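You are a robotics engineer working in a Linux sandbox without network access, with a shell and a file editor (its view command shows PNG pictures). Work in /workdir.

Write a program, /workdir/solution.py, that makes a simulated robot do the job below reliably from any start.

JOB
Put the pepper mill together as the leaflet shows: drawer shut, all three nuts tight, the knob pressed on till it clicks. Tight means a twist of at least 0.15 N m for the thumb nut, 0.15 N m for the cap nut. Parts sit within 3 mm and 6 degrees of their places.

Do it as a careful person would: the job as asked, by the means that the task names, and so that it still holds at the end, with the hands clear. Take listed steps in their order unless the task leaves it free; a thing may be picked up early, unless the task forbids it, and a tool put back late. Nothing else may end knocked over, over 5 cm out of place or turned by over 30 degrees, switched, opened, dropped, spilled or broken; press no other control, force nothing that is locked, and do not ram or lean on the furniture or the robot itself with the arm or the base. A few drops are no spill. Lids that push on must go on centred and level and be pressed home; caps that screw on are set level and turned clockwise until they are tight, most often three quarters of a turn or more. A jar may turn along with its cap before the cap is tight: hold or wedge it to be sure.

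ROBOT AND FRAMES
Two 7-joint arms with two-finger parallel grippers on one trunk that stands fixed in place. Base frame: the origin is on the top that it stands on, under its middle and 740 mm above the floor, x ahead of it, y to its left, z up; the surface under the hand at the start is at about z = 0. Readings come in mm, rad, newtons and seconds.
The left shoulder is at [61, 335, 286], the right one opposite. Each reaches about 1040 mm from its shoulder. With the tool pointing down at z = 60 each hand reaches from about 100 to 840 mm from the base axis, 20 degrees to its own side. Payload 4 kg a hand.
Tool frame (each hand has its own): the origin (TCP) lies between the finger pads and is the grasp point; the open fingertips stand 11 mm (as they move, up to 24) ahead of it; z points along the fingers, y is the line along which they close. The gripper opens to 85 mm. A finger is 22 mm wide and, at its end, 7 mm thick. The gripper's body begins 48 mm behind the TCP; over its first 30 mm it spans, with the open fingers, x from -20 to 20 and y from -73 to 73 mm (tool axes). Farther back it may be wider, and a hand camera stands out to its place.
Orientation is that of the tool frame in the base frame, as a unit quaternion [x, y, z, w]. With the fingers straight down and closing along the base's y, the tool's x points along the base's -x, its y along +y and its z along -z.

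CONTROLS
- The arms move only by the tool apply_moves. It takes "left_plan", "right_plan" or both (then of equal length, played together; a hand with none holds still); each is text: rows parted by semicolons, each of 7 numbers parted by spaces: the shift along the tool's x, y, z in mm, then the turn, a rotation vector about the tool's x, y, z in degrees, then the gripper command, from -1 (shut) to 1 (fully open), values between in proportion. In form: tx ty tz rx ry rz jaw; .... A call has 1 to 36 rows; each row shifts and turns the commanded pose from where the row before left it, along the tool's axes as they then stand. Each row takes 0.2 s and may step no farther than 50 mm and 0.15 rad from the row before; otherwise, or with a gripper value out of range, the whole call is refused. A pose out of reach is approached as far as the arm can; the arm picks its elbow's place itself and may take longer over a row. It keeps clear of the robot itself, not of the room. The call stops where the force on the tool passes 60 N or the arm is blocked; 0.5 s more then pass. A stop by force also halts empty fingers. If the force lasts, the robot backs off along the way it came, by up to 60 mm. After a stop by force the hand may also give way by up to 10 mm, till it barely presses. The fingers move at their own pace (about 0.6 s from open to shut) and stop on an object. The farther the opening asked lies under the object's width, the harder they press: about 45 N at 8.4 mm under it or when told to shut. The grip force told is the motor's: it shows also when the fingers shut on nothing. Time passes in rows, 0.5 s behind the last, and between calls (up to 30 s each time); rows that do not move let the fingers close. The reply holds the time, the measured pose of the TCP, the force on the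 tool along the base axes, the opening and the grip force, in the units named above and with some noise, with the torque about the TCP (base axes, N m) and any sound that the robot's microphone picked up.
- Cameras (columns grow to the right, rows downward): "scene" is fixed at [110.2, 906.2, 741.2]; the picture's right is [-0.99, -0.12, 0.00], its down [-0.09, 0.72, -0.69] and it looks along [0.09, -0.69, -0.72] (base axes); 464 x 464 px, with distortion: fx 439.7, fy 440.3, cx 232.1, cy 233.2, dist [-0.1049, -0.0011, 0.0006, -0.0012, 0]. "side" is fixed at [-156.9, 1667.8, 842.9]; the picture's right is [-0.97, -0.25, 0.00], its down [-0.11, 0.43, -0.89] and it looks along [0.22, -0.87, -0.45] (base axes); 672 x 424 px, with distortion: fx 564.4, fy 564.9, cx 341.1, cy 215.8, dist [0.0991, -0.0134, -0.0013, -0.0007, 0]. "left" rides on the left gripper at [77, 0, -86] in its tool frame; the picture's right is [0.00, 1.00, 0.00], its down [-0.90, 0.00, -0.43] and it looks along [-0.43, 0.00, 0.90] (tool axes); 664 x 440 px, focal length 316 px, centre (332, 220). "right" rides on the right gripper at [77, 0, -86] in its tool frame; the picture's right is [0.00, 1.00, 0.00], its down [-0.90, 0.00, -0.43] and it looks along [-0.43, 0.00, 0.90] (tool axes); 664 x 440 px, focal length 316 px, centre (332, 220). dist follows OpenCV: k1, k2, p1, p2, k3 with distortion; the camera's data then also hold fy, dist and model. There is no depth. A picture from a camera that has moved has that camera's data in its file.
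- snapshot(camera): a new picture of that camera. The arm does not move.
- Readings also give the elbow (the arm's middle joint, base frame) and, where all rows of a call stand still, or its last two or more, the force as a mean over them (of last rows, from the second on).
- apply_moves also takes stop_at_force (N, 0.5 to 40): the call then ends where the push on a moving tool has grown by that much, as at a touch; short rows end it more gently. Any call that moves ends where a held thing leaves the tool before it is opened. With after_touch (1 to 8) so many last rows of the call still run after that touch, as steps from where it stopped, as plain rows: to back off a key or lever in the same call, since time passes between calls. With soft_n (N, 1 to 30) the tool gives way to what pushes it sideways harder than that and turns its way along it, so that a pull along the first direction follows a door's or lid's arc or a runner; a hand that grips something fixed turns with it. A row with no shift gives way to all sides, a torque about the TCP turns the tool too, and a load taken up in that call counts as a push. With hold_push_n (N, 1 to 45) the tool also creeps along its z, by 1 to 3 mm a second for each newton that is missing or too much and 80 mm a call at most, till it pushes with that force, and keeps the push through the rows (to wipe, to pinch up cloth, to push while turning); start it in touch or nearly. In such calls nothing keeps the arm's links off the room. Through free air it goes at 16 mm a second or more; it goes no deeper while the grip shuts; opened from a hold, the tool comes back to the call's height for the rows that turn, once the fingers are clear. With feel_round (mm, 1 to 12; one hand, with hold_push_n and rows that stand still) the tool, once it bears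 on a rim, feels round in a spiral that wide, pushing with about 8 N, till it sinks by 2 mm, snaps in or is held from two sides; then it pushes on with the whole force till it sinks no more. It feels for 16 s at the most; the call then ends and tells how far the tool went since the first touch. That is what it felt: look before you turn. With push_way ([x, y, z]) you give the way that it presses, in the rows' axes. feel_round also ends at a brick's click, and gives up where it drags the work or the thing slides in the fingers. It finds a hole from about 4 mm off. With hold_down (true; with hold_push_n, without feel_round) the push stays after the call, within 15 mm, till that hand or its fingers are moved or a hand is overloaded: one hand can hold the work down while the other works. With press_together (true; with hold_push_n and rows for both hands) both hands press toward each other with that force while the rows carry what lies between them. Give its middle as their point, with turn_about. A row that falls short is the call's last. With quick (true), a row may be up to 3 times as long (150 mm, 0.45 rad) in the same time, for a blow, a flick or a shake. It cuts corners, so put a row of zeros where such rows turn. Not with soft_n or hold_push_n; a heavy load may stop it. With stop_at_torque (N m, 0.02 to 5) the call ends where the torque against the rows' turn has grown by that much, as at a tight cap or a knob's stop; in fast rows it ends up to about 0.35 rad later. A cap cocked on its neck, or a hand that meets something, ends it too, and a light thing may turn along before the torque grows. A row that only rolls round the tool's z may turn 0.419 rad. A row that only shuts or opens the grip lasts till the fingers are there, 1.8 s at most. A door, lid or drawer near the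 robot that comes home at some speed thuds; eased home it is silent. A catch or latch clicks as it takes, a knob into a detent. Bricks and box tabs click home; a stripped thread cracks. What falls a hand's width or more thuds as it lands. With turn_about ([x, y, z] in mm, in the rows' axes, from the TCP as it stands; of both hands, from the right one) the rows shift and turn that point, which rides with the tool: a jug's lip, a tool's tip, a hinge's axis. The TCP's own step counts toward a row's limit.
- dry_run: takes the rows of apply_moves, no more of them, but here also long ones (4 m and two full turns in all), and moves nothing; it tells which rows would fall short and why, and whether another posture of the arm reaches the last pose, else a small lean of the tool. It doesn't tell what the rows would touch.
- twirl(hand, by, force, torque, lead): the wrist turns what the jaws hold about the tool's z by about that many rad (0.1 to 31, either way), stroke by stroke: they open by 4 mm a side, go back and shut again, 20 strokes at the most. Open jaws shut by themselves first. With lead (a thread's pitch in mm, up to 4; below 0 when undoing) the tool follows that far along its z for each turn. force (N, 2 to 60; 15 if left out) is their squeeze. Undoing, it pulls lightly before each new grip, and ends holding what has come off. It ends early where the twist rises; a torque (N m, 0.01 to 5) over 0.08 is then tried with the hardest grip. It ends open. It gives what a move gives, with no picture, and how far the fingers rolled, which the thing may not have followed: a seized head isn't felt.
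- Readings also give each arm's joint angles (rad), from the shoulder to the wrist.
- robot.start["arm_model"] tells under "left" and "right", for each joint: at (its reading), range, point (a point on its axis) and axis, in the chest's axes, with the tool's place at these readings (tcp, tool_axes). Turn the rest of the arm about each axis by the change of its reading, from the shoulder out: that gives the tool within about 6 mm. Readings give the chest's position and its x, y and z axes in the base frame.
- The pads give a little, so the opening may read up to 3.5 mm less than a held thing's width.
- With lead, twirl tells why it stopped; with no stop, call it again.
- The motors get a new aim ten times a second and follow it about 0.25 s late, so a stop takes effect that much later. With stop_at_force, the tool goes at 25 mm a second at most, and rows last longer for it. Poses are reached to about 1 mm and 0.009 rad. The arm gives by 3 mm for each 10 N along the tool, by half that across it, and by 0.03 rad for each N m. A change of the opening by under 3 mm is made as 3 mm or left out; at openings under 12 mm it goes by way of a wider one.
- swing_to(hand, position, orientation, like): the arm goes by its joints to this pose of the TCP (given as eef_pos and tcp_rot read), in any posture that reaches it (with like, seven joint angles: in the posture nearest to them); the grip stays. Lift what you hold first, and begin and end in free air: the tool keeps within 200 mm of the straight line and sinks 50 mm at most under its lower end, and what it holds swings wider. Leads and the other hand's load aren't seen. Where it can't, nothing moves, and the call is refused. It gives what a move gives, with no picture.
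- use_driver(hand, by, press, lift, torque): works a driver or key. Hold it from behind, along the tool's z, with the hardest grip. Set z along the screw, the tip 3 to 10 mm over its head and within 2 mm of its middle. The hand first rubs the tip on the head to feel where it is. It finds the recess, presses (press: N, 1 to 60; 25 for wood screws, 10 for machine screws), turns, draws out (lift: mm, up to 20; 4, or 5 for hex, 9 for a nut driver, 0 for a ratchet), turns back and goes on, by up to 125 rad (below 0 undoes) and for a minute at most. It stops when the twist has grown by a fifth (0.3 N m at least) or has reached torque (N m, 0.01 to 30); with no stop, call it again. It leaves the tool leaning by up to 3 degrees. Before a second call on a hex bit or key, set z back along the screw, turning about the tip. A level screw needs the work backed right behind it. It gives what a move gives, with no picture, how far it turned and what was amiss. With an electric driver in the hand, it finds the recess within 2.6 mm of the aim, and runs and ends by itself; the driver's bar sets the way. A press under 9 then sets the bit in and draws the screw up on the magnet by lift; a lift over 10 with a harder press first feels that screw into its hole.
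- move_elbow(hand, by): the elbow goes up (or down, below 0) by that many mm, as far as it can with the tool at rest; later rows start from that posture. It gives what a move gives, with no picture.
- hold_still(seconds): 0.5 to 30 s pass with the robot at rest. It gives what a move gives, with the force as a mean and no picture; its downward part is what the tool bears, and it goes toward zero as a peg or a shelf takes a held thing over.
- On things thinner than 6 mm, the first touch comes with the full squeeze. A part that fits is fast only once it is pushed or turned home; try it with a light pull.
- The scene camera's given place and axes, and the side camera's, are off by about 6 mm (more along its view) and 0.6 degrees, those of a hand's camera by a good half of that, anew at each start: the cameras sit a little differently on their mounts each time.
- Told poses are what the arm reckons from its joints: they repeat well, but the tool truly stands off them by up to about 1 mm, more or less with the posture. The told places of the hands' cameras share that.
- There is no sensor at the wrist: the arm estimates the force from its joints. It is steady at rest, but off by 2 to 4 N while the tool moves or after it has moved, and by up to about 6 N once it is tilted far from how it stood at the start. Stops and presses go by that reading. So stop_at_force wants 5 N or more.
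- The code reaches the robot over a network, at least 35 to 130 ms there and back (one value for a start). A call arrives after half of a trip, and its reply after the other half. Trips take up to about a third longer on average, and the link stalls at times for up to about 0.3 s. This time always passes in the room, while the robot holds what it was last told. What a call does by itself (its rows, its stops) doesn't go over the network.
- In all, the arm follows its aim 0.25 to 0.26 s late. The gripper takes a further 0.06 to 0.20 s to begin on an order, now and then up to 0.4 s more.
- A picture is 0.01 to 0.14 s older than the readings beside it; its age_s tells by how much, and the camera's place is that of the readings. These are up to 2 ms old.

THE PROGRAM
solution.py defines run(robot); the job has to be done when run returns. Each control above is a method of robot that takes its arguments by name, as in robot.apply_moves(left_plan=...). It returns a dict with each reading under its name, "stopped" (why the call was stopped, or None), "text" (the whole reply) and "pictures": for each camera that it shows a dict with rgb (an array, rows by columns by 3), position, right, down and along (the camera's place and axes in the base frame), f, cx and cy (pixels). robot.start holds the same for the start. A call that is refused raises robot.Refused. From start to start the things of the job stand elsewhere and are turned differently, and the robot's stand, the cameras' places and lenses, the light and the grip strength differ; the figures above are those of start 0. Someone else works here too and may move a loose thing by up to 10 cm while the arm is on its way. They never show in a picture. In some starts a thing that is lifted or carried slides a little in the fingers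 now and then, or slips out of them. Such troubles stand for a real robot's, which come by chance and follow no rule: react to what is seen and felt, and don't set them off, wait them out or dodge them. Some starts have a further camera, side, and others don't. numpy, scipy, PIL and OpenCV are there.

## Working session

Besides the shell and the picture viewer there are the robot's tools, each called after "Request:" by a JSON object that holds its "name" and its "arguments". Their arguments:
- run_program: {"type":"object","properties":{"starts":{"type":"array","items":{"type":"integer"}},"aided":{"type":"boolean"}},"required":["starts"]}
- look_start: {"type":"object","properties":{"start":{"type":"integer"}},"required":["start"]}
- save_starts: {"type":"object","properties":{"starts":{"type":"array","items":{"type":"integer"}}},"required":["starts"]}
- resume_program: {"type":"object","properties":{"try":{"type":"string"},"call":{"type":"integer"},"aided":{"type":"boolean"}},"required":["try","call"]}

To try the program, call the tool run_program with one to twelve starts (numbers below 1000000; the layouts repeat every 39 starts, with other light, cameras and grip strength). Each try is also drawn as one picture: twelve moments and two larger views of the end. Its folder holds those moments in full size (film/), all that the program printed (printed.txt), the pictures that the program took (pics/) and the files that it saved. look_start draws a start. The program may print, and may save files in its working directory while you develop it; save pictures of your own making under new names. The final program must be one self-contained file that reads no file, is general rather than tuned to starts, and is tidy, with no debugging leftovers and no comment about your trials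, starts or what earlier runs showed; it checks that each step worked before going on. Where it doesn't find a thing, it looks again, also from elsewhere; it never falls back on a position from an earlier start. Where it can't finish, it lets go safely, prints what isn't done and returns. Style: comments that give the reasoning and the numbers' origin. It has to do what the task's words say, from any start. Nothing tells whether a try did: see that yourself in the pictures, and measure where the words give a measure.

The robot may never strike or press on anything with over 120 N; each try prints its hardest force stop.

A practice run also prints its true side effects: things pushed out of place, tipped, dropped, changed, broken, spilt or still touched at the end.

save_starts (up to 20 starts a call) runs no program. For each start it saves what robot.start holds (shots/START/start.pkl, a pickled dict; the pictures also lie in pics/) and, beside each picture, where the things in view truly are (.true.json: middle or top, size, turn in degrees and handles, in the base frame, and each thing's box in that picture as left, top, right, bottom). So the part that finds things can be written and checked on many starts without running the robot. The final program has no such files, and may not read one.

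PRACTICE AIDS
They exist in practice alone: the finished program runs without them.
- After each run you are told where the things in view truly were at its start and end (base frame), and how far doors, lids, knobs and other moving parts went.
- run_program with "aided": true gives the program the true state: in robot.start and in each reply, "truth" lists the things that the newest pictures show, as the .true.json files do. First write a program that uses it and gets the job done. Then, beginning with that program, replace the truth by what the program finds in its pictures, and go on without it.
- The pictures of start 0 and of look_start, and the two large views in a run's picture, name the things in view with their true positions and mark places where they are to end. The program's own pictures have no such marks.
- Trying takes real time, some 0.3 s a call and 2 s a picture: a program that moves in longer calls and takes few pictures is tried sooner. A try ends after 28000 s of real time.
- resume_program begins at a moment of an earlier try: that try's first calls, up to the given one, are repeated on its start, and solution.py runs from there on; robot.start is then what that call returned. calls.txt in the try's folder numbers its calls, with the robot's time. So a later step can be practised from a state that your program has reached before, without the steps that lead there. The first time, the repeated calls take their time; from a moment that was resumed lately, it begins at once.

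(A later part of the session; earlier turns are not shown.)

```bash
cd /workdir && cat src/60_find.py
```

```text
# ----------------------------------------------------------------------------
# Looking for things, and keeping track of them
# ----------------------------------------------------------------------------

# Places to look from: mm from the shoulder, height, and tilt of the tool.
LOOKOUTS = [(330, 420, 25), (480, 330, 15), (330, 300, 0), (600, 260, 15)]


def first_look(room):
    """Finds the leaflet, and with it the wall. Till then each arm keeps to the bearing on which it already lies."""
    bearings, views = [], []
    for hand in room.hands:
        out = (hand.tool[:3, 3] - hand.arm.shoulder)[:2]
        bearings.append(heading(out))
        hand.line(pose(hand.outward(heading(out), min(norm(out), 330), 440)[:3, 3], hand.aim[:3, :3]))
    for inward in (0, 25):
        for hand, bearing in zip(room.hands, bearings):
            hand.travel(hand.posture(hand.outward(bearing - inward * np.sign(hand.arm.shoulder[1]), 330, 450, 40)))
            views.append(hand.look())
            room.tables.setdefault(hand.name, table_tone(views[-1]))
        room.leaflet = find_leaflet(room, views)
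        if room.leaflet is not None:
            for view in views:
                spot(room, view)
            return
    raise Trouble("the leaflet is not to be seen")


def sightlines(room, camera, points):
    """How well a camera sees each point of the table, from 0 to 1."""
    eye, local = camera[:3, 3], carry(inv(camera), points)
    pixels, far = project(local), norm(local)
    # Rows from 270 on hold the fingers. At 700 mm a nut is down to 10 pixels.
    seen = (local[:, 2] > 50) & ((pixels > 25) & (pixels < (FRAME[0] - 25, 270))).all(1) & (eye[2] > 0.55 * far)
    way = points[seen, None] + (eye - points[seen])[:, None] * np.linspace(0.03, 0.7, 10)[:, None]
    gaps = [room.from_furniture(way)] + [from_part(way, p) for p in room.resting() if p.shape.high[0] > 30]
    seen[seen] = np.min(gaps, 0).min(1) > 8
    return seen * np.clip((700 - far) / 300, 0, 1)


def search(room):
    """Looks from one place after another, always where most is still unseen, till every part is found."""
    missing = [p for p in room.parts.values() if not p.found]
    if not missing:
        return
    # The work is laid out before the leaflet; what was moved or dropped lies near where it was.
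    layout = block(np.arange(-640, 180, 30), np.arange(-690, 691, 30), [12])
    grid = carry(room.leaflet, layout)
    anywhere = 1 / (1 + norm((layout[:, :2] + (200, 0)) / (330, 560)) ** 8)
    likely = {p: anywhere if p.pose is None else 1 / (1 + (norm(grid[:, :2] - p.pose[:2, 3]) / 120) ** 4)
              for p in missing}
    lookouts = []
    for hand in room.hands:
        tools = [hand.outward(bearing, *place) for bearing in range(-140, 141, 20) for place in LOOKOUTS]
        lookouts += [(hand, T, q) for T, q, gap in zip(tools, *hand.rate(tools, gripper_balls(85))) if gap > 15]
    unseen = np.ones(len(grid))
    for looks in range(min(36, len(lookouts))):
        wanted = unseen * sum(likely[p] / likely[p].sum() for p in missing)
        sights = [sightlines(room, T @ MOUNT, grid) for _, T, _ in lookouts]
        k = np.argmax([s @ wanted / (5 + hand.effort(q)) for s, (hand, _, q) in zip(sights, lookouts)])
        hand, T, _ = lookouts.pop(k)
        for part in missing:  # what isn't soon found standing may have been knocked over
            part.unsure |= looks >= (16 if part.pose is None else 3)
        with suppress(Trouble):
            hand.go(T)
            hand.fingers(85)
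            spot(room, hand.look())
            unseen *= 1 - 0.85 * sights[k]
        missing = [p for p in missing if not p.found]
        if not missing:
            return
    raise Stuck("not found: " + ", ".join(p.name for p in missing))


def look_aslant(room, part, bearings):
    """A close picture of a part from whichever of these bearings a hand gets to soonest."""
    point, options = carry(part.pose, part.shape.bulk), []
    for bearing, slope, facing in itertools.product(bearings, (42, 55), (-1, 1)):
        way = carry(turn(Z, bearing) @ turn(Y, -slope), X)
        eye = point + way * (170 + part.shape.radius)
        line = np.linspace(point + 10 * way, eye, 12)
        if min(room.from_furniture(line).min(), *(from_part(line, p).min() for p in room.resting([part]))) > 8:
            # The middle of what the fingers leave free of the picture lies 13 degrees from their line.
            tool = tool_down((0, 0, 0), bearing + 90 + 90 * facing, 13 + facing * (90 - slope))
            options.append(pose(eye - (tool @ MOUNT)[:3, 3]) @ tool)
    costs = []
    for hand in room.hands:
        Q, gaps = hand.rate(options, gripper_balls(85))
        costs.append(np.where(gaps > 8, hand.effort(Q) + np.maximum(40 - gaps, 0) / 4 + room.whim(len(Q)), np.inf))
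    if not np.isfinite(costs).any():
        raise Trouble(f"no place from which to look at the {part.name}")
    h, k = np.unravel_index(np.argmin(costs), np.shape(costs))
    room.hands[h].go(options[k])
    room.hands[h].fingers(85)
    return room.hands[h].look()


def settle_case(room):
    """The posts tell the case's sides from its ends, and the dark opening for the drawer its front from its back."""
    case = room.case
    for _ in range(3):
        view = look_aslant(room, case, yaw_of(case.pose) + np.add.outer([90, 270], [-28, -12, 12, 28]).ravel())
        others = screens(room, view, case)
        share, T = best(fit(case.shape, case.pose @ turn(Z, angle), [view], (8, 8, 0, 0, 0, 4), (16, 10, 6, 3, 2),
                            others)[::-1] for angle in range(0, 360, 90))
        if share < 0.45:
            case.found = False
            raise Trouble("the case is not where it was")
        posts = [fit(case.shape, T @ turn(Z, angle), [view], (1, 1, 1, 0, 0, 0), (4, 2), others,
                     lambda points: points[:, 2] > 72)[1] for angle in (0, 90)]
        T = T @ turn(Z, 90 * np.argmax(posts))
        _, y, z = carry(inv(T), view.camera[:3, 3])
        T = T @ turn(Z, 180 * (y > 0))
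        rows = [[np.median(sample(view.smooth, view.pixels(carry(T, block(xs, [-55], [level])))[None]) + 6)
                 for xs in (range(-30, 31, 5), (-50, -48, 48, 50))] for level in range(30, 43, 2)]
        dark = min(middle / rim for middle, rim in rows) < 0.75  # the opening has about half the light
        room.set_pose(case, T if dark else T @ turn(Z, 180))
        if heading((abs(y) - 55, z - 25)) < 73:  # seen more steeply, it hides under the overhanging top
            return
    raise Trouble("the case's front is not to be told from its back")


def settle(room, part):
    """Tells how a fallen part lies, by trying every way on pictures from two sides."""
    views = [look_aslant(room, part, np.arange(0, 360, 30))]
    with suppress(Trouble):
        first = heading((views[0].camera - part.pose)[:3, 3])
        views.append(look_aslant(room, part, first + np.arange(70, 291, 20)))
    place, others, tried = carry(part.pose, part.shape.bulk)[:2], screens(room, views[0], part), []
    for rest in part.rests:
        lying, turns = on_table(part, turn(rest.axis, rest.tipped) @ pose(-part.shape.bulk)), rest.tipped % 180 > 0
        for yaw in range(0, 360 if turns else part.symmetry or 1, 15 if part.shape.radius > 40 else 30):
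            T, share = fit(part.shape, standing(*place, yaw) @ lying, views,
                           (6, 6, 0.1, 0, 0, 12 * bool(turns or part.symmetry)), (12, 7, 4, 2), others)
            tried.append((share, T))
    share, part.pose = best(tried)
    if share < 0.45:
        part.found = False
        raise Trouble(f"how the {part.name} lies is not to be made out")


def locate(room):
    """Makes sure that it is known where and how every part stands."""
    search(room)
    for part in room.parts.values():
        if part.unsure and part is not room.case:
            settle(room, part)
        elif part.unsure and not room.fitted():
            settle_case(room)
        part.unsure = False


def screens(room, view, part):
    """The shapes that may stand between a camera and a part."""
    near = [(p.shape, p.pose) for p in room.resting([part]) if norm(p.pose[:2, 3] - part.pose[:2, 3]) < 170]
    return near + [(h.load.shape, view.tool @ h.held) for h in room.hands if h.name == view.hand and h.load]


def sight_loose(room, view, part):
    """Takes a part's place on the table anew from a close picture, and that of any neighbour that was moved."""
    spot(room, view)
    # Half behind the fingers, or as steel in the hand's shadow, it can be told by its edges alone.
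    turns = part.symmetry or 20 < lean(part.pose) < 175
    T, share = fit(part.shape, part.pose, [view], (6, 6, 0, 0, 0, 6 * bool(turns)), (9, 5, 3, 2),
                   screens(room, view, part))
    if share < 0.42:
        part.found = False
        raise Trouble(f"the {part.name} is not where it was")
    room.set_pose(part, T)


def sight_case(room, view, pivot=None):
    """Takes the case's place anew, as it slides at a light push, and that of the shaft's top, which has play.

    pivot: a place on the case about which it may have been turned clockwise.
    """
    case, shaft, before, tried = room.case, room.parts["shaft"], room.case.pose, []
    for angle in [0] if pivot is None else range(0, -270, -8):
        room.set_pose(case, before @ pivot @ turn(Z, angle) @ inv(pivot) if angle else before)
        tried.append(fit(case.shape, case.pose, [view], (5, 5, 0, 0, 0, 3), (14, 8, 5, 3, 2),
                         screens(room, view, case))[::-1])
        if tried[-1][0] > 0.75:
            break
    share, T = best(tried)
    case.found, case.seen_from = share > 0.55, 0.0
    room.set_pose(case, T if case.found else before)
    if not case.found:
        spot(room, view)
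        raise Trouble("the case is not where it was")
    if shaft.seat is not None and room.parts["cap nut"].seat is None:
        T, share = fit(shaft.shape, shaft.pose, [view], (0.3, 0.3, 0, 0, 0, 0), (3, 2), screens(room, view, shaft),
                       only=lambda points: points[:, 2] > SQUARE_TOP - SHAFT_FOOT + 2)
        if share > 0.6:
            room.set_seat(shaft, inv(case.pose) @ T)


def sight_load(hand, view):
    """Measures how a part sits in the fingers; whether that is as it was taken, within a little."""
    part, tool = hand.load, view.tool
    # The pads centre it and keep it square to them: it can only slide and turn in their plane.
    T, share = fit(part.shape, tool @ hand.held, [view], (2, 0.5, 0.2, 0.3, 0.3, 0.5), (5, 3, 2), axes=tool[:3, :3])
    pivot = shift(z=tip_ahead(hand.opening) - 6)
    starts = [tool @ shift(x, 0, z) @ pivot @ turn(Y, angle) @ inv(pivot) @ hand.held
              for x, z in ((0, 0), (0, 4), (-4, 2), (4, 2)) for angle in (0, -12, 12)]
    most, loose = best(fit(part.shape, start, [view], (4, 0.5, 4, 0.3, 10, 0.5), (6, 3, 2), axes=tool[:3, :3])[::-1]
                       for start in starts[:1 if share > 0.75 else None])
    gripped = carry(inv(hand.held), pivot[:3, 3])
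    slid = most > share + 0.15 and (norm(carry(loose, gripped) - carry(T, gripped)) > 3 or lean(inv(T) @ loose) > 4.5)
    hand.held = inv(tool) @ (loose if slid or most > share + 0.27 else T)
    return most > 0.5 and not slid


def sight_fitted(room, view, part, freedom, seats=None):
    """A fitted part's pose in the case's frame as the picture shows it, sought from these seats; or None."""
    # What lies under the fingertips' height on it is sunk among the other parts, and their edges would mislead.
    share, T = best(fit(part.shape, room.case.pose @ seat, [view], freedom, (6, 4, 3, 2), screens(room, view, part),
                        lambda points: points[:, 2] > part.tips - 2, (room.case.pose @ seat)[:3, :3])[::-1]
                    for seat in seats or [part.seat])
    return inv(room.case.pose) @ T if share > 0.5 else None


def sight_crank(room, view):
    """Takes the crank's place on the case anew; returns that of its pin's top.

    The shaft's top has 2 mm of play, and till the cap nut is tight the crank's end hangs by up to 11 degrees.
    """
    crank, shaft = room.parts["crank"], room.parts["shaft"]
    others = screens(room, view, crank)
    for angles in ((0, -5, 5), range(10, 351, 10)):
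        share, T = best(fit(crank.shape, crank.pose @ turn(Z, angle) @ turn(Y, droop), [view], (2, 2, 0.1, 0.3, 1, 6),
                            (12, 7, 4, 2), others)[::-1] for angle in angles for droop in (1, 9))
        if share > 0.6:
            seat = inv(room.case.pose) @ T
            room.set_seat(shaft, shift(*seat[:2, 3], SHAFT_FOOT))
            room.set_seat(crank, standing(*seat[:2, 3], yaw_of(seat), SQUARE_FOOT))
            T, _ = fit(crank.shape, T, [view], (1, 1, 0, 0, 0, 0), (3, 2), only=lambda points: points[:, 2] > 20)
            return carry(inv(room.case.pose) @ T, (CRANK_REACH, 0, crank.shape.high[2]))
    raise Trouble("the crank does not show")


def calibrate(room):
    """Finds how each camera sits on its hand: seen from all sides, the case must stay in one place."""
    case = room.case
    for hand in sorted(room.hands, key=lambda h: h.parked):
        x, y = case.pose[:2, 3]
        bearing, views = heading((x, y) - hand.arm.shoulder[:2]), []
        tools = [tool_down((x, y, z), bearing + roll) for roll, z in ((-135, 170), (-45, 220), (45, 170), (135, 220))]
        Q, gaps = hand.rate(tools, gripper_balls(85))
        if hand.calibrated or gaps.min() < 10:
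            continue
        for tool in tools if hand.effort(Q[0]) < hand.effort(Q[-1]) else tools[::-1]:
            hand.go(tool)
            hand.fingers(85)
            views.append(hand.look())
        T, shares = fit_mount(case.shape, case.pose, views, (16, 10, 6, 4, 3, 2, 2))
        if len(shares) < 4 or min(shares) < 0.6:
            room.mounts[hand.name], case.found = MOUNT.copy(), False
            raise Trouble("the case did not show in one place from all sides")
        room.set_pose(case, T)
        hand.calibrated, case.seen_from = True, 0.0
```

```bash
cd /workdir && cat src/00_head.py src/10_shape.py src/15_parts.py
```

```text
import copy
import heapq
import itertools
from collections import namedtuple
from contextlib import contextmanager, suppress

import cv2
import numpy as np
from scipy import ndimage
from scipy.spatial.distance import cdist
from scipy.spatial.transform import Rotation

HANDS = ("left", "right")
X, Y, Z = np.eye(3)


# ----------------------------------------------------------------------------
# Poses: 4 x 4 matrices, in mm and (where given as numbers) degrees
# ----------------------------------------------------------------------------

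def pose(place=(0, 0, 0), axes=np.eye(3)):
    T = np.eye(4)
    T[:3, :3], T[:3, 3] = axes, place
    return T


def shift(x=0.0, y=0.0, z=0.0):
    return pose((x, y, z))


def turn(axis, degrees):
    return pose(axes=Rotation.from_rotvec(np.radians(degrees) * np.asarray(axis)).as_matrix())


def nudge(step):
    """The pose of a small step: three mm and a rotation vector in rad."""
    return pose(step[:3], Rotation.from_rotvec(step[3:]).as_matrix())


def step_of(T):
    return np.r_[T[:3, 3], Rotation.from_matrix(T[:3, :3]).as_rotvec()]


def inv(T):
    return pose(-T[:3, :3].T @ T[:3, 3], T[:3, :3].T)


def carry(T, points):
    return np.asarray(points, float) @ T[:3, :3].T + T[:3, 3]


def norm(v):
    return np.sqrt(np.square(v).sum(-1))


def unit(v):
    v = np.asarray(v, float)
    return v / np.maximum(norm(v), 1e-9)[..., None]


def heading(v):
    return np.degrees(np.arctan2(v[1], v[0]))


def wrap(degrees, period=360.0):
    return (degrees + period / 2) % period - period / 2


def lean(T):
    """Degrees between a pose's z and straight up."""
    return np.degrees(np.arccos(np.clip(T[2, 2], -1, 1)))


def standing(x, y, yaw=0.0, z=0.0):
    return shift(x, y, z) @ turn(Z, yaw)


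def yaw_of(T):
    return heading(T[:3, 0])


def tool_down(place, yaw, tilt=0.0):
    """Fingers down, the camera's side of the hand toward the heading yaw; a tilt swings them that way."""
    return pose(place) @ turn(Z, yaw) @ turn(X, 180) @ turn(Y, tilt)


# ----------------------------------------------------------------------------
# Shapes: what the pictures are compared with
# ----------------------------------------------------------------------------

class Piece:
    """A profile of (r, z) corners swept round a rectangle of half sizes a, b.

    With a = b = 0 that is a turned part, with a thin profile a box. The
    profile runs outward along the bottom, up the outside and back in.
    """
    CELL = 0.1  # mm: the raster of the profile, for the inside test

    def __init__(self, profile, a=0.0, b=0.0, at=np.eye(4), hole=False):
        self.profile, self.half = np.array(profile, float), np.array([a, b])
        self.at, self.back, self.hole = at, inv(at), hole
        self.low = np.array([0.0, self.profile[:, 1].min() - self.CELL])
        cells = np.round((self.profile - self.low) / self.CELL).astype(np.int32)
        self.raster = np.zeros(cells.max(0)[::-1] + 2, np.uint8)
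        cv2.fillPoly(self.raster, [cells], 1)

    def inside(self, points):
        p = carry(self.back, points)
        r = norm(np.maximum(np.abs(p[..., :2]) - self.half, 0))
        rows, cols = self.raster.shape
        row = np.clip((p[..., 2] - self.low[1]) / self.CELL + 0.5, 0, rows - 1).astype(int)
        return self.raster[row, np.minimum(r / self.CELL + 0.5, cols - 1).astype(int)] > 0

    def outline(self, count):
        """Points of the rectangle, the outward way at each, and that of the facet after it."""
        if self.half.any():
            per = 2 if self.profile[:, 0].max() < 0.1 else 5
            angles = np.concatenate([np.linspace(k, k + 1, per) for k in range(4)]) * np.pi / 2
            base = np.repeat([[1, 1], [-1, 1], [-1, -1], [1, -1]], per, 0) * self.half
        else:
            angles = np.arange(count) * 2 * np.pi / count
            base = np.zeros((count, 2))
        between = (angles + np.r_[angles[1:], 2 * np.pi]) / 2
        ways = [np.c_[np.cos(a), np.sin(a), 0 * a] for a in (angles, between)]
        return np.c_[base, 0 * angles], ways[0], ways[1]

    def corners(self, count=12):
        base, out, _ = self.outline(count)
        return carry(self.at, [base + r * out + z * Z for r, z in self.profile])

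    def edges(self, spacing):
        """Samples of all facet edges: point, direction and the normals on both sides."""
        count = 4 * int(np.clip(self.profile[:, 0].max() * np.pi / 2 / spacing, 6, 16))
        base, out, facet = self.outline(count)
        rings = [base + r * out + z * Z for r, z in self.profile]
        run = unit(np.roll(self.profile, -1, 0) - self.profile)
        normals = [dz * facet - dr * Z for dr, dz in run]
        lines = []
        for i, (r, _) in enumerate(self.profile):
            ring, above = rings[i], rings[(i + 1) % len(rings)]
            if r > 0:
                lines += zip(ring, np.roll(ring, -1, 0), normals[i - 1], normals[i])
            if abs(run[i, 1]) > 0.01 and max(r, self.profile[(i + 1) % len(rings), 0]) > 0:
                every = 2 if len(ring) == 8 else 1  # a box's corner is one sharp edge
                lines += list(zip(ring, above, np.roll(normals[i], every, 0), normals[i]))[every - 1::every]
        samples, owed = [], 0.0
        for p, q, n1, n2 in lines:
            owed += norm(q - p) / spacing
            n = max(round(owed), 0)
            owed -= n
            samples += [(p + (q - p) * (k + 0.5) / n, unit(q - p), n1, n2) for k in range(n)]
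        samples = np.array(samples) @ self.at[:3, :3].T
        samples[:, 0] += self.at[:3, 3]
        return samples


def box(x0, x1, y0, y1, z0, z1, r=0.0, hole=False):
    """A box, its edges rounded by r."""
    if r:
        arc = [(r * np.sin(a) + 0.01, r - r * np.cos(a)) for a in np.radians([0, 30, 60, 90])]
    else:
        arc = [(0.01, 0)]
    profile = [(0, z0)] + [(d, z0 + h) for d, h in arc] + [(d, z1 - h) for d, h in arc[::-1]] + [(0, z1)]
    return Piece(profile, (x1 - x0) / 2 - r, (y1 - y0) / 2 - r, shift((x0 + x1) / 2, (y0 + y1) / 2), hole)


def rod(r, z0, z1, x=0.0, hole=False):
    return Piece([(0, z0), (r, z0), (r, z1), (0, z1)], at=shift(x), hole=hole)


class Shape:
    """Pieces joined, with holes taken out; z = 0 is where it stands."""

    def __init__(self, pieces, spacing=1.5):
        self.solids = [p for p in pieces if not p.hole]
        self.holes = [p for p in pieces if p.hole]
        # Neighbouring rings of corners span convex slabs, which together give its silhouette.
        self.slabs = [np.r_[a, b] for rings in (p.corners() for p in self.solids) for a, b in zip(rings, rings[1:])
                      if norm((a - b).mean(0)) > 0.5]
        self.hull = np.concatenate([p.corners().reshape(-1, 3) for p in self.solids])
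        self.low, self.high = self.hull.min(0), self.hull.max(0)
        self.middle = (self.low + self.high) / 2
        cells = self.low + (self.high - self.low) * (np.indices((24, 24, 24)).reshape(3, -1).T + 0.5) / 24
        self.bulk = cells[self.inside(cells)].mean(0)
        self.radius = norm(self.hull - self.bulk).max()
        kept = []
        for piece in pieces:
            samples = piece.edges(spacing)
            within = samples[:, 0] - 0.25 * (samples[:, 2] + samples[:, 3])
            covered = np.zeros(len(samples), bool)
            for other in self.solids if piece.hole else pieces:
                if other is not piece:
                    covered |= other.inside(within)
            samples = samples[covered == piece.hole]
            sharp = (samples[:, 2] * samples[:, 3]).sum(1) < 0.6
            kept.append((samples, sharp, np.full(len(samples), piece.hole)))
        self.samples, self.sharp, self.of_hole = (np.concatenate(c) for c in zip(*kept))
        points = self.samples[:, 0]
        self.sparse = points[np.unique(np.round(points / 14), axis=0, return_index=True)[1]]

    def inside(self, points):
        found = np.any([p.inside(points) for p in self.solids], 0)
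        for hole in self.holes:
            found &= ~hole.inside(points)
        return found

    def hides(self, points, eye):
        """Whether the shape stands between each point and the eye (all in its own frame)."""
        way = unit(eye - points) + 1e-9
        t0, t1 = (self.low - points) / way, (self.high - points) / way
        near = np.maximum(np.minimum(t0, t1).max(1), 1.0)
        far = np.minimum(np.maximum(t0, t1).min(1), norm(eye - points))
        hidden = far > near
        t = near[hidden, None] + (far - near)[hidden, None] * np.linspace(0.01, 0.99, 24) ** 1.5
        hidden[hidden] = self.inside(points[hidden, None] + t[..., None] * way[hidden, None]).any(1)
        return hidden

    def seen_edges(self, eye):
        """Points and directions of the outline and the sharp edges that show from the eye."""
        point, along, n1, n2 = self.samples.transpose(1, 0, 2)
        front1, front2 = ((eye - point) * n1).sum(1) > 0, ((eye - point) * n2).sum(1) > 0
        shown = np.where(self.of_hole, self.sharp, (front1 != front2) | (self.sharp & front1))
        shown[shown] = ~self.hides((point + 0.15 * (n1 + n2))[shown], eye)
        return point[shown], along[shown]


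# ----------------------------------------------------------------------------
# The mill: its parts as measured in close pictures, their places as the leaflet shows them
# ----------------------------------------------------------------------------

POST_X, POST_TOP = 46.0, 121.0   # the two threaded posts, in the case's frame
SHAFT_FOOT, SHAFT_TOP = 56.0, 147.0
SQUARE_FOOT, SQUARE_TOP = 127.0, 136.0  # the shaft's 7 mm square, which takes the crank
CRANK_REACH = 68.0               # from the square hole to the knob's pin
RUN_DOWN = 6.0                   # a nut rests this high on its thread's first turn; the pitch is 1 mm


def case_shape():
    posts = [Piece([(0, 70), (6.9, 70), (6.9, 73.2), (2.9, 73.2), (2.9, 119.5), (1.8, POST_TOP), (0, POST_TOP)],
                   at=shift(x)) for x in (-POST_X, POST_X)]
    seat = Piece([(0, 51.7), (15.9, 51.7), (15.9, 57.8), (20.9, 57.8), (20.9, 70), (0, 70)], hole=True)
    return Shape([box(-62, 62, -62, 62, 0, 10, 2), box(-55, -43, -55, 55, 10, 52), box(43, 55, -55, 55, 10, 52),
                  box(-44, 44, 43, 55, 10, 52), box(-59, 59, -59, 59, 52, 70),
                  seat, rod(23.7, 69.6, 70, hole=True)] + posts, 2.5)


def drawer_shape():
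    wall = [(0, 0), (3.4, 0), (4.8, 0.6), (5.4, 2), (5.4, 33.2), (5.1, 34.2), (4.4, 34.9), (3.4, 35.2), (2, 35.2),
            (1, 34.9), (0.3, 34.2), (0.11, 33.2), (0.11, 4), (0, 4)]
    knob = [(0, 42), (4.2, 42), (4.2, 51), (8.6, 51), (8.6, 60.5), (7.1, 62), (0, 62)]
    return Shape([Piece(wall, 36.6, 42.7, shift(0, 13.9)), box(-49, 49, -42, -34.2, 0, 39.6, 2),
                  Piece(knob, at=shift(z=21) @ turn(X, 90))], 2.5)


def shaft_shape():
    """The square is drawn round: it is too small and shiny to be seen, and is felt for instead."""
    return turned((0, 0), (12.5, 0), (13.5, 1), (13.5, 6), (6, 22.5), (5, 25), (5, 71), (4, 71), (4, 80),
                  (2.9, 80), (2.9, 90), (2, 91), (0, 91))


def bridge_shape():
    return Shape([box(-57, 57, -11, 11, 0, 10), rod(5.65, 0, 10, hole=True),
                  rod(3.7, 0, 10, POST_X, hole=True), rod(3.7, 0, 10, -POST_X, hole=True)])


def crank_shape():
    pin = Piece([(0, 9), (2.9, 9), (2.9, 22.6), (1.8, 24), (0, 24)], at=shift(CRANK_REACH))
    return Shape([box(-11, 11, -11, 11, 0, 9), box(10, CRANK_REACH, -6.8, 6.8, 0, 8.9), rod(9.9, 0, 9, CRANK_REACH),
                  pin, box(-3.9, 3.9, -3.9, 3.9, 0, 9, hole=True)], 1.2)


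def turned(*profile):
    return Shape([Piece(profile)], 1.2 if max(profile)[0] < 15 else 1.8)


# A place for the fingers: the middle of where they touch, the width there, and the line along which
# they close (None: any line across a turned part).
Hold = namedtuple("Hold", "point width across", defaults=[None])

# A way to lie on the table after a fall: tipped about an own axis by so many degrees. Turned back
# by the second angle and let go, the part comes to stand, or at least to lie on its side.
Rest = namedtuple("Rest", "axis tipped back")
UPRIGHT, ON_SIDE, ON_HEAD = Rest(Y, 0, 0), Rest(Y, 90, 90), Rest(Y, 180, 90)


class Part:
    """One loose part: what it is like, where it belongs and where it was last seen."""

    def __init__(self, name, shape, colour, symmetry, goal, holds, tips, ledges=(), rests=()):
        self.name, self.shape, self.rests = name, shape, [UPRIGHT, *rests]
        self.colour, self.fill = colour  # the colour's name, and the share of its outline that shows in it
        self.symmetry = symmetry  # degrees after which it looks the same again; 0 if it is round
        self.goal = goal          # its final pose in the case's frame
        self.holds = holds        # it is fitted by the first, from above
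        self.tips = tips          # the fingertips then end at this height on it, clear of what lies under it
        self.ledges = ledges      # heights of its foot at which it may catch on its way down
        self.pose = None          # where it was last seen
        self.found = False        # whether it is taken to be there still
        self.seen_from = np.inf   # mm from which that was; a nearer picture tells it better
        self.unsure = name == "case"  # how it lies, or which way it faces, is yet to be settled by close looks
        self.wound = 0.0          # rad by which a nut has been turned down
        self.seat = None          # once it is on the mill, its pose in the case's frame
        self.done = False         # home, and for a nut tight


def mill_parts():
    """The parts by name, in the leaflet's order."""
    ring = turned((14.3, 0), (19.5, 0), (19.9, 1), (19.9, 19), (19.4, 22), (16.7, 22), (14.3, 8.8))
    hopper = turned((20.7, 0), (24.5, 0), (24.5, 11), (34, 27.6), (35.3, 28), (35.7, 28.8), (35.5, 29.4),
                    (35.1, 29.8), (34.5, 30), (33.7, 29.6), (33.3, 28.8), (20.7, 11.6))
    thumb = turned((3.1, 0), (7.5, 0), (7.5, 3), (10.85, 4.3), (10.85, 13), (9.95, 14), (3.1, 14))
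    spacer = turned((5.2, 0), (8.9, 0), (8.9, 17), (5.2, 17))
    cap = turned((3.3, 0), (8.1, 0), (10.8, 2.8), (10.8, 12.5), (8.4, 17), (4, 18.7), (0, 19), (0, 13), (3.3, 13))
    knob = turned((3.2, 0), (7.5, 0), (7.5, 2), (12.9, 12.4), (12.9, 22.8), (11, 26), (6.5, 30), (0, 30), (0, 16),
                  (3.2, 16))
    on_shaft = (SHAFT_TOP, SQUARE_TOP, SQUARE_FOOT)
    parts = [
        # The case is held with one finger in the burr's seat and one outside its top, or by a post.
        Part("case", case_shape(), ("warm", 0.7), 360, np.eye(4),
             [Hold((0, y, 65), 41.8, Y) for y in (38.1, -38.1)] + [Hold((x, 0, 88), 6, X) for x in (46, -46)], 60),
        Part("drawer", drawer_shape(), ("warm", 0.92), 360, shift(0, -20.8, 10),
             [Hold((0, -57.5, 21), 17.2, X)] + [Hold((x, 5, 22), 5.4, X) for x in (39.3, -39.3)]
             + [Hold((x, 10, 17.6), 35.2, Z) for x in (36, -36)] + [Hold((0, -57.5, 21), 17.2, Z)],
             14, [], [Rest(Y, 85, 85), Rest(-Y, 85, 85)]),
        Part("ring burr", ring, ("steel", 0.45), 0, shift(z=58), [Hold((0, 0, 11), 40)], 12, [70],
             [ON_SIDE, ON_HEAD]),
        Part("shaft", shaft_shape(), ("steel", 0.65), 0, shift(z=SHAFT_FOOT), [Hold((0, 0, 48), 10)], 54, [80, 66],
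             [Rest(Y, 97, 97)]),
        Part("hopper", hopper, ("brass", 0.6), 0, shift(z=70), [Hold((0, 0, 28.5), 72), Hold((0, 0, 4), 49)], 21,
             [80], [Rest(Y, 68, 68), Rest(Y, 180, 112)]),
        Part("bridge", bridge_shape(), ("black", 0.95), 180, shift(z=100),
             [Hold((x, 0, 6), 22, Y) for x in (0, 45, -45)] + [Hold((20, 0, 5), 10, Z)],
             2, [*on_shaft, POST_TOP], [Rest(X, 90, 45)]),
        *(Part(f"thumb nut {k}", thumb, ("brass", 0.9), 0, shift(x, 0, 110), [Hold((0, 0, 9), 21.8)], 4.5,
               [POST_TOP], [ON_SIDE, ON_HEAD]) for k, x in ((1, POST_X), (2, -POST_X))),
        Part("spacer", spacer, ("blue", 0.6), 0, shift(z=110), [Hold((0, 0, 8.5), 17.8)], 3, on_shaft, [ON_SIDE]),
        Part("crank", crank_shape(), ("red", 0.9), 360, shift(z=SQUARE_FOOT),
             [Hold((0, 0, 5), 22, Y), Hold((35, 0, 5), 14, Y), Hold((35, 0, 4.5), 9, Z), Hold((CRANK_REACH, 0, 17), 6)],
             1.8, on_shaft[:2], [Rest(X, 90, 45), Rest(-X, 90, 45), Rest(Y, 169, 98)]),
        Part("cap nut", cap, ("black", 0.95), 0, shift(z=138), [Hold((0, 0, 8), 21.8)], 4, [SHAFT_TOP],
             [Rest(Y, 46, 46), ON_SIDE, Rest(Y, 118, 28), Rest(Y, 162, 72), ON_HEAD]),
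        Part("knob", knob, ("wood", 0.9), 0, shift(CRANK_REACH, 0, SQUARE_TOP), [Hold((0, 0, 17), 26)], 9, [151],
             [Rest(Y, 67, 67), ON_SIDE, Rest(Y, 136, 46), ON_HEAD]),
    ]
    return {part.name: part for part in parts}
```

```bash
cd /workdir && cat src/20_view.py src/70_handle.py src/90_run.py
```

```text
# ----------------------------------------------------------------------------
# Pictures of the hands' cameras, and fitting shapes to their edges
# ----------------------------------------------------------------------------

# The camera in the tool frame as the robot tells it: right, down, along.
MOUNT = pose((76.9, 0.0, -85.9), np.array([Y, unit((-0.903, 0, -0.43)), unit((-0.43, 0, 0.903))]).T)
FOCAL, CENTRE, FRAME = 316.4, np.array([332.0, 220.0]), np.array([664, 440])


def tip_ahead(opening):
    """How far the fingertips stand ahead of the TCP: 11 mm open, 24 mm shut, on a 57 mm link."""
    return 24.3 - 57.15 + np.sqrt(57.15 ** 2 - (opening / 2 - 5.3) ** 2)


def project(points):
    """Pixels of points that are given in the camera's frame."""
    return CENTRE - 0.5 + FOCAL * points[..., :2] / np.maximum(points[..., 2:], 1.0)


def paint(mask, bodies, M, corner=0.0, zoom=1.0):
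    """Fills the outlines of convex bodies, which M brings into the camera's frame; the mask may be a cut-out."""
    for body in bodies:
        points = carry(M, body)
        pixels = np.clip((project(points[points[:, 2] > 5]) - corner) * zoom, -3000, 3000)
        if len(pixels) > 2:
            cv2.fillConvexPoly(mask, cv2.convexHull((pixels * 8).astype(np.int32)), 1, shift=3)
    return mask


def sample(image, pixels):
    return cv2.remap(image, pixels.astype(np.float32), None, cv2.INTER_LINEAR, borderMode=cv2.BORDER_REPLICATE)


def block(xs, ys, zs):
    return np.array(list(itertools.product(xs, ys, zs)), float)


def gripper_mask(mount, opening):
    """Where a hand's own fingers, links and body lie in its picture, with about a mm to spare."""
    tip, half = tip_ahead(opening), opening / 2
    pad = np.r_[block((-12, 12), (half - 1, half + 9), (tip - 39, tip + 1)),
                block((-9, 9), (half + 17,), (tip - 39, tip - 16))]
    links = np.r_[block((-15, 15), (half + 3, half + 24), (tip - 37,)),
                  block((-21, 21), (half + 1, half + 36), (tip - 48,)),
                  block((-21, 21), (half / 2, 75), (-62,))]
    bodies = [body * (1, side, 1) for body in (pad, links, block((-38, 32), (0, 38), (-62, -66))) for side in (1, -1)]
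    return paint(np.zeros(FRAME[::-1], np.uint8), bodies, inv(mount))


class View:
    """One picture with the pose of the tool that took it."""

    def __init__(self, rgb, hand, tool, opening, mounts):
        # The tool's pose is that of the readings, which the moves go by; the picture's own is a mm off it.
        self.rgb, self.hand, self.tool, self.mounts = rgb, hand, tool, mounts
        self.smooth = cv2.GaussianBlur(rgb.astype(np.float32), (0, 0), 0.6)
        # Edges count against the light around them, to be as strong in shade; 20 keeps the grain of black down.
        self.light = np.exp(cv2.GaussianBlur(np.log(self.smooth + 20), (0, 0), 6))
        self.blind = gripper_mask(mounts[hand], opening)

    @property
    def camera(self):
        return self.tool @ self.mounts[self.hand]

    def pixels(self, points):
        return project(carry(inv(self.camera), points))

    def rays(self, pixels):
        flat = (np.asarray(pixels, float) - CENTRE + 0.5) / FOCAL
        return np.concatenate([flat, np.ones_like(flat[..., :1])], -1) @ self.camera[:3, :3].T

    def on_level(self, pixels, z):
        """Where the pixels' rays meet the level z; rays that rise end far away."""
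        eye, rays = self.camera[:3, 3], self.rays(pixels)
        return eye + rays * ((z - eye[2]) / np.minimum(rays[..., 2:], -1e-3))

    def shows(self, pixels):
        col, row = np.clip(np.round(pixels), 0, FRAME - 1).astype(int).T
        return ((pixels > 3) & (pixels < FRAME - 4)).all(-1) & (self.blind[row, col] == 0).T

    def steps(self, pixels, normals, reach):
        """Colour change per pixel along each normal, at half pixels out to the reach."""
        offsets = np.arange(-reach - 1, reach + 1.1, 0.5)
        line = pixels[:, None] + offsets[:, None] * normals[:, None]
        sideways = normals[:, None, ::-1] * (1, -1)
        values = sum(sample(self.smooth, line + k * sideways) for k in (-1, 0, 1)) / 3
        return offsets[1:-1], norm((values[:, 2:] - values[:, :-2]) / sample(self.light, line[:, 1:-1]))


class Outline:
    """A shape's edges as one view should show them, given the shape's pose and what may hide it."""

    def __init__(self, shape, T, view, others=(), only=None):
        self.view = view
        eye = view.camera[:3, 3]
        points, along = shape.seen_edges(carry(inv(T), eye))
        keep = view.shows(view.pixels(carry(T, points)))
        if only:
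            keep &= only(points)
        for other, place in others:
            keep &= ~other.hides(carry(inv(place) @ T, points), carry(inv(place), eye))
        self.points, self.along = points[keep], along[keep]

    def match(self, T, reach):
        """Pixels from each sample to the picture's edge, their weights, and how a step changes them."""
        M = inv(self.view.camera) @ T
        p = carry(M, self.points)
        pixels = project(p)
        normals = unit(project(p + 0.1 * self.along @ M[:3, :3].T) - pixels)[:, ::-1] * (1, -1)
        offsets, step = self.view.steps(pixels, normals, reach)
        mid, rows = step[:, 1:-1], np.arange(len(p))
        peaks = (mid >= step[:, :-2]) & (mid > step[:, 2:])
        k = (peaks * mid / (mid + 0.15) * np.exp(-(offsets[1:-1] / reach) ** 2)).argmax(1)
        a, b, c = step[rows, k], step[rows, k + 1], step[rows, k + 2]
        miss = offsets[k + 1] + np.clip(0.25 * (a - c) / np.minimum(a - 2 * b + c, -1e-6), -0.25, 0.25)
        # The table's grain makes steps of about 0.025; real edges are over 0.08.
        weight = peaks[rows, k] * np.clip((b - 0.025) / 0.06, 0, 1)
        pull = np.c_[normals, -(normals * p[:, :2]).sum(1) / p[:, 2]] * FOCAL / p[:, 2:]
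        own = pull @ M[:3, :3]
        return miss, weight, np.c_[own, np.cross(self.points, own)], -np.c_[pull, np.cross(p, pull)]


def robust_step(miss, weight, slope, stiff, gone, reach):
    """Least squares that heeds far edges less and less, held by springs to where the fit began."""
    step = np.zeros(len(stiff))
    for scale in (reach, reach / 2, reach / 4):
        w = weight / (1 + ((miss - slope @ step) / scale) ** 2)
        step = np.linalg.solve(slope.T * w @ slope + np.diag(stiff), slope.T @ (w * miss) - stiff * gone)
    return step


def fit(shape, T, views, freedom, reaches=(8, 5, 3, 2), others=(), only=None, axes=np.eye(3)):
    """Moves a shape till its edges lie on the pictures'.

    freedom: how far it is expected to be off along and about the axes (mm, degrees).
    Returns the pose and the share of its edges that were found within a pixel.
    """
    stiff = 1 / np.square(np.r_[freedom[:3], np.radians(freedom[3:])] + 1e-5)
    gone, share = np.zeros(6), 0.0
    for reach in reaches:
        outlines = [o for o in (Outline(shape, T, v, others, only) for v in views) if len(o.points) > 5]
        if not outlines:
            return T, 0.0
        for _ in range(2):
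            miss, weight, slope, _ = (np.concatenate(c) for c in zip(*(o.match(T, reach) for o in outlines)))
            share = float(np.mean(weight * (np.abs(miss) < 1.0)))
            to_own = np.kron(np.eye(2), T[:3, :3].T @ axes)
            step = robust_step(miss, weight, slope @ to_own, stiff, gone, reach)
            T, gone = T @ nudge(to_own @ step), gone + step
    return T, share


def fit_mount(shape, T, views, reaches=(10, 6, 4, 3, 2, 2)):
    """Fits a shape's pose and the camera's seat on the hand together, from views all round it."""
    hand, mounts = views[0].hand, views[0].mounts
    # The shape stands flat on the table; the camera is off by some 4 mm and 0.4 degrees.
    stiff = 1 / np.square([50, 50, 0.05, 0.001, 0.001, 1, 4, 4, 4, 0.007, 0.007, 0.007])
    first = T
    for reach in reaches:
        outlines = [o for o in (Outline(shape, T, v) for v in views) if len(o.points) > 5]
        for _ in range(2):
            found = [o.match(T, reach) for o in outlines]
            miss, weight, by_pose, by_mount = (np.concatenate(c) for c in zip(*found))
            gone = np.r_[step_of(inv(first) @ T), step_of(inv(MOUNT) @ mounts[hand])]
            step = robust_step(miss, weight, np.c_[by_pose, by_mount], stiff, gone, reach)
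            T, mounts[hand] = T @ nudge(step[:6]), mounts[hand] @ nudge(step[6:])
    return T, [float(np.mean(w * (np.abs(m) < 1.0))) for m, w, _, _ in found]


# ----------------------------------------------------------------------------
# Taking parts up and putting them down
# ----------------------------------------------------------------------------

FAR, NEAR = 100.0, 40.0  # mm back along the fingers from which a part is looked at before it is gripped
SPARE = 16.0             # the fingers come down this much wider than the part

Grasp = namedtuple("Grasp", "tool width")  # the tool's pose in the part's frame


def fitting_grasps(part):
    """The grips from straight above with which a part can be put into the mill."""
    point, width, across = part.holds[0]
    yaws = np.arange(0, 360, 15) if across is None else heading(across) + np.array([-90, 90])
    if part.name == "drawer":  # with the camera over it, the drawer would hide the case
        yaws = yaws[:1]
    return [Grasp(tool_down((*point[:2], part.tips), yaw) @ shift(z=-tip_ahead(width)), width) for yaw in yaws]


def any_grasps(part):
    """All grips with level pads on a part as it stands or lies, each with the tool's tilt."""
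    for point, width, across in part.holds:
        line = np.cross(Z, part.pose[:3, 2]) if across is None else part.pose[:3, :3] @ across
        if abs(line[2]) > 0.3:
            continue
        yaws = np.arange(0, 360, 20) if norm(line) < 0.3 else heading(line) + np.array([-90, 90])
        for yaw, tilt in itertools.product(yaws, (0, 15, -15, 30, -30, -40, 45, 60, 70)):
            for aside, deep in ((0, 5), (0, 2.5), (7 * np.sign(tilt), 5), (7 * np.sign(tilt), 1.5)):
                tool = tool_down(carry(part.pose, point), yaw, tilt) @ shift(aside, 0, deep - tip_ahead(width))
                yield Grasp(inv(part.pose) @ tool, width), tilt


def reach_in(hand, part, tools, width, but=()):
    """What each pose of the fingers round a part costs, in seconds; endless where they can't get in."""
    balls = gripper_balls(min(width + SPARE, 85))
    rated = [hand.rate(np.array(tools) @ shift(z=-back), balls, [part, *but]) for back in (0, 20, NEAR)]
    Q, gaps = rated[-1][0], np.min([gaps for _, gaps in rated], 0)
    # A tight fit between neighbours, and a wrist wound far round, are worth some seconds to avoid.
    return np.where(gaps > 0.5, hand.effort(Q) + np.abs(Q[:, 6]) + 0.5 * np.maximum(15 - gaps, 0), np.inf)


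def fits_round(part, grasp):
    """Whether the part itself leaves room for the open fingers on their way in, and for the hand behind them."""
    points, tip = carry(inv(grasp.tool), part.shape.samples[:, 0]), tip_ahead(grasp.width)
    aside, out, back = np.abs(points[:, 0]), np.abs(points[:, 1]) - grasp.width / 2, tip - points[:, 2]
    under_fingers = (aside < 10.5) & (out > SPARE / 2 - 3) & (out < SPARE / 2 + 8) & (back > 0)
    return not (under_fingers | (aside < 20) & (out < 35) & (back > 62) | (aside < 40) & (back > 80)).any()


def rate_grasps(hand, part, grasps):
    tools, widths = (np.array(c) for c in zip(*grasps))
    costs = np.where([fits_round(part, grasp) for grasp in grasps], hand.room.whim(len(grasps)), np.inf)
    for width in set(widths):
        same = widths == width
        costs[same] += reach_in(hand, part, part.pose @ tools[same], width)
    return costs


def take(room, hand, part, grasp):
    """Looks at a part twice on the way in, grips it and lifts it."""
    def at(back):
        return part.pose @ grasp.tool @ shift(z=-back)

    hand.back_out()
    hand.fingers(grasp.width + SPARE)
    backs = (FAR, NEAR) if hand.rate(at(FAR), hand.carried())[1][0] > 5 else (NEAR,)
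    hand.go(at(backs[0]))
    for back in backs:
        planned = at(0)
        sight_loose(room, hand.look(at(back)), part)
        if norm((inv(planned) @ at(0))[:3, 3]) > 15 or lean(inv(planned) @ at(0)) > 10 \
                or abs(yaw_of(inv(planned) @ at(0))) > 20 or np.isinf(rate_grasps(hand, part, [grasp])[0]):
            raise Trouble(f"the {part.name} or a neighbour of it has been moved")
    hand.line(at(NEAR - 5))
    hand.way_out = at(NEAR)[:3, 3]
    hand.reach(at(0), f"the {part.name}")
    hand.fingers(0)
    if not -4.5 < hand.opening - grasp.width < 2:
        hand.fingers(grasp.width + SPARE)
        part.found = False
        raise Trouble(f"the fingers did not close on the {part.name} as they should")
    hand.load, hand.gripped = part, hand.opening
    # The pads have centred the part between them; along the other two axes it is where it stood.
    off = (inv(hand.tool) @ at(0))[:3, 3]
    hand.held = shift(off[0], 0, off[2]) @ inv(grasp.tool)
    hand.back_out()


def let_go(hand, spare=SPARE):
    part, hand.load = hand.load, None
    part.pose = hand.tool @ hand.held
    hand.fingers(hand.gripped + spare)


def put_down(room, hand, T):
    """Sets the load on the table in that pose, by touch."""
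    part = hand.load
    hand.go(T @ inv(hand.held) @ shift(z=-NEAR))
    sight_load(hand, hand.look())
    hand.line(shift(z=10) @ T @ inv(hand.held), 10)
    hand.line(shift(z=-2) @ T @ inv(hand.held), 1.5, stop_at_force=6)
    let_go(hand)
    room.set_pose(part, T)
    hand.back_out()
    part.unsure = lean(hand.tool @ turn(X, 180)) > 25 or lean(T) > 20  # so it may have tipped or rolled
    sight_loose(room, hand.look(), part)
    locate(room)


def from_table_edge(room, points):
    """How far within the stretch of table that is proven by what stands or stood on it."""
    room.proven = np.r_[room.proven, [p.pose[:2, 3] for p in room.resting()]]
    feet = [(0, 0)] + [hand.arm.shoulder[:2] for hand in room.hands]
    ends = carry(room.leaflet, [(0, LEAFLET_HALF, 0), (0, -LEAFLET_HALF, 0)])[:, :2]
    hull = cv2.convexHull(np.r_[room.proven, feet, ends].astype(np.float32))
    return np.array([cv2.pointPolygonTest(hull, (float(x), float(y)), True) for x, y, _ in points])


# In the case's frame: its foot, and the lane before it in which the drawer and the fingers on its knob come in.
FOOT = np.array([-62, -62, -99]), np.array([62, 62, 999])
LANE = np.array([-49, -196, -99]), np.array([49, -62, 999])


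def elbow_room(room, part, points):
    """Free mm round points where a part might be set down, the mill's own place kept free too."""
    gaps = [from_part(points, p) - 15 * (p is room.case) for p in room.resting([part])]
    if room.berth is not None:
        local = carry(inv(room.berth), points)
        gaps += [from_box(local, *FOOT) - 30] + [from_box(local, *LANE)] * (part.name != "drawer")
    return np.min(gaps + [room.from_furniture(points) - 10], 0)


def free_places(room, part, attitude, near, takers):
    """Poses on the table, leaning as the attitude does, from which the part can be taken again; and their costs.

    takers: the pairs of a hand and a grip that it is meant for; without a grip, easy reach is enough.
    """
    attitude = on_table(part, pose(axes=attitude[:3, :3]) @ pose(-part.shape.middle))
    grid = block(np.arange(50, 700, 25), np.arange(-600, 601, 25), [5])
    least = (part.shape.high - part.shape.middle)[:2].min()
    grid = grid[(elbow_room(room, part, grid) > least + 18) & (from_table_edge(room, grid) > least - 15)]
    poses = np.reshape([standing(x, y, yaw) @ attitude for x, y, _ in grid for yaw in range(0, 360, 30)], (-1, 4, 4))
    corners = block(*np.linspace(part.shape.low, part.shape.high, 3).T)
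    gaps = elbow_room(room, part, corners @ poses[:, :3, :3].transpose(0, 2, 1) + poses[:, None, :3, 3]).min(1)
    costs = norm(poses[:, :2, 3] - near[:2]) / 50 + 0.15 * np.maximum(50 - gaps, 0) + room.whim(len(poses))
    easy = {hand: np.abs(norm(poses[:, :2, 3] - hand.arm.shoulder[:2]) - 490) < 190 for hand, _ in takers}
    order = [k for k in np.argsort(costs) if gaps[k] > 18 and any(near_enough[k] for near_enough in easy.values())]
    poses, costs = poses[order[:1200]], costs[order[:1200]]
    if len(poses) and takers[0][1] is not None:
        costs += np.min([reach_in(hand, part, poses @ grasp.tool, grasp.width) for hand, grasp in takers], 0) / 2
    return poses[np.isfinite(costs)], costs[np.isfinite(costs)]


def place_for(hand, part, grasp, poses, costs):
    """The best of these poses to which the hand can bring the part in that grip, if any."""
    costs = costs + reach_in(hand, part, poses @ grasp.tool, grasp.width)
    return poses[costs.argmin()] if np.isfinite(costs).any() else None


def ranked_grasps(room, part):
    """Hand, grip and tilt for each way to take a part that is open, the best first."""
    grasps, tilts = zip(*any_grasps(part))
    costs = np.array([rate_grasps(hand, part, grasps) for hand in room.hands]) + np.abs(tilts) / 6
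    order = zip(*np.unravel_index(np.argsort(costs, None, kind="stable"), costs.shape))
    return [(room.hands[h], grasps[k], tilts[k]) for h, k in order if np.isfinite(costs[h, k])]


def restage(room, part, takers=(), neighbours=True):
    """Moves a part to a free place where the takers can get at it; one that lies is turned up on the way."""
    rest = min(part.rests, key=lambda r: abs(r.tipped - lean(part.pose)))
    if rest is not UPRIGHT or not takers:
        takers = [(hand, None) for hand in dict(takers) or room.hands]
    for hand, grasp, tilt in ranked_grasps(room, part):
        for after in {tilt + rest.back, tilt - rest.back}:
            attitude = tool_down((0, 0, 0), 0, after) @ inv(grasp.tool)
            if -45 < after < 78 and abs(lean(attitude) - rest.tipped + rest.back) < 6:
                T = place_for(hand, part, grasp, *free_places(room, part, attitude, part.pose[:3, 3], takers))
                if T is not None:
                    take(room, hand, part, grasp)
                    return put_down(room, hand, T)
    loose = [p for p in room.resting([part, room.case, *room.fitted()]) if norm((p.pose - part.pose)[:3, 3]) < 180]
    if not (neighbours and loose):
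        raise Trouble(f"no way to move the {part.name}")
    restage(room, loose[np.argmin([norm((p.pose - part.pose)[:3, 3]) for p in loose] + 20 * room.whim(len(loose)))],
            neighbours=False)


def unload(room, hand):
    """Sets down what a hand still holds after a miss, to take it afresh."""
    part = hand.load
    hand.back_out()
    now = hand.aim @ hand.held
    rest = min(part.rests, key=lambda r: lean(now @ turn(r.axis, -r.tipped)))
    places = free_places(room, part, turn(rest.axis, rest.tipped), now[:3, 3], [(hand, None)])
    T = place_for(hand, part, Grasp(inv(hand.held), hand.gripped), *places)
    put_down(room, hand, part.pose if T is None else T)


def fetch(room, part, goals):
    """Takes a part in a grip that can fit it. goals(held) gives the part's poses at the mill, one of which must do."""
    mill = [room.case, *room.fitted()]
    for _ in range(6):
        grasps = fitting_grasps(part)
        there = np.array([[reach_in(hand, part, [T @ g.tool for T in goals(inv(g.tool))], g.width, mill).min()
                           for g in grasps[:2]] * (len(grasps) // len(grasps[:2])) for hand in room.hands])
        if np.isinf(there).all():
            raise Trouble(f"no hand reaches the place of the {part.name}")
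        costs = there / 4 + [rate_grasps(hand, part, grasps) for hand in room.hands]
        if lean(part.pose) < 20 and np.isfinite(costs.min()):
            h, k = np.unravel_index(costs.argmin(), costs.shape)
            take(room, room.hands[h], part, grasps[k])
            return room.hands[h]
        restage(room, part, [(room.hands[h], grasps[k]) for h, k in np.argwhere(np.isfinite(there))
                             if part.symmetry or k % 6 == 0])
    raise Trouble(f"the {part.name} can't be got into a grip that fits it")


def attempt(room, step, *arguments, tries=10):
    """Runs a step. After a miss the hands set down what they hold, lost parts are sought, and it runs again."""
    for room.misses in range(tries):
        try:
            for hand in room.hands:
                if hand.load:
                    unload(room, hand)
            if room.leaflet is not None:
                locate(room)
            return step(room, *arguments)
        except Trouble as trouble:
            print(f"{step.__name__}: {trouble}")
    raise Stuck(f"{tries} tries at {step.__name__} have failed")


def build(room):
    attempt(room, first_look, tries=2)
    # A hand that can't get all round the case where it first stands is calibrated once it has been moved.
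    for step in (calibrate, make_room, calibrate, slide_drawer):
        attempt(room, step)
    for name in ("ring burr", "shaft", "hopper", "bridge"):
        attempt(room, stack, name)
    attempt(room, thumb_nuts)
    attempt(room, stack, "spacer")
    for step in (fit_crank, fit_cap, fit_knob, shut_drawer):
        attempt(room, step)


def run(robot):
    room = Room(robot)
    try:
        build(room)
    except Stuck as why:
        print(f"Stopping, as {why}. Not done:",
              ", ".join(p.name for p in room.parts.values() if not p.done and p is not room.case))
    for hand in room.hands:
        try:
            if hand.load:
                unload(room, hand)
            hand.park(room.other(hand).joints[None])
        except (Trouble, Stuck) as trouble:
            print(trouble)
```

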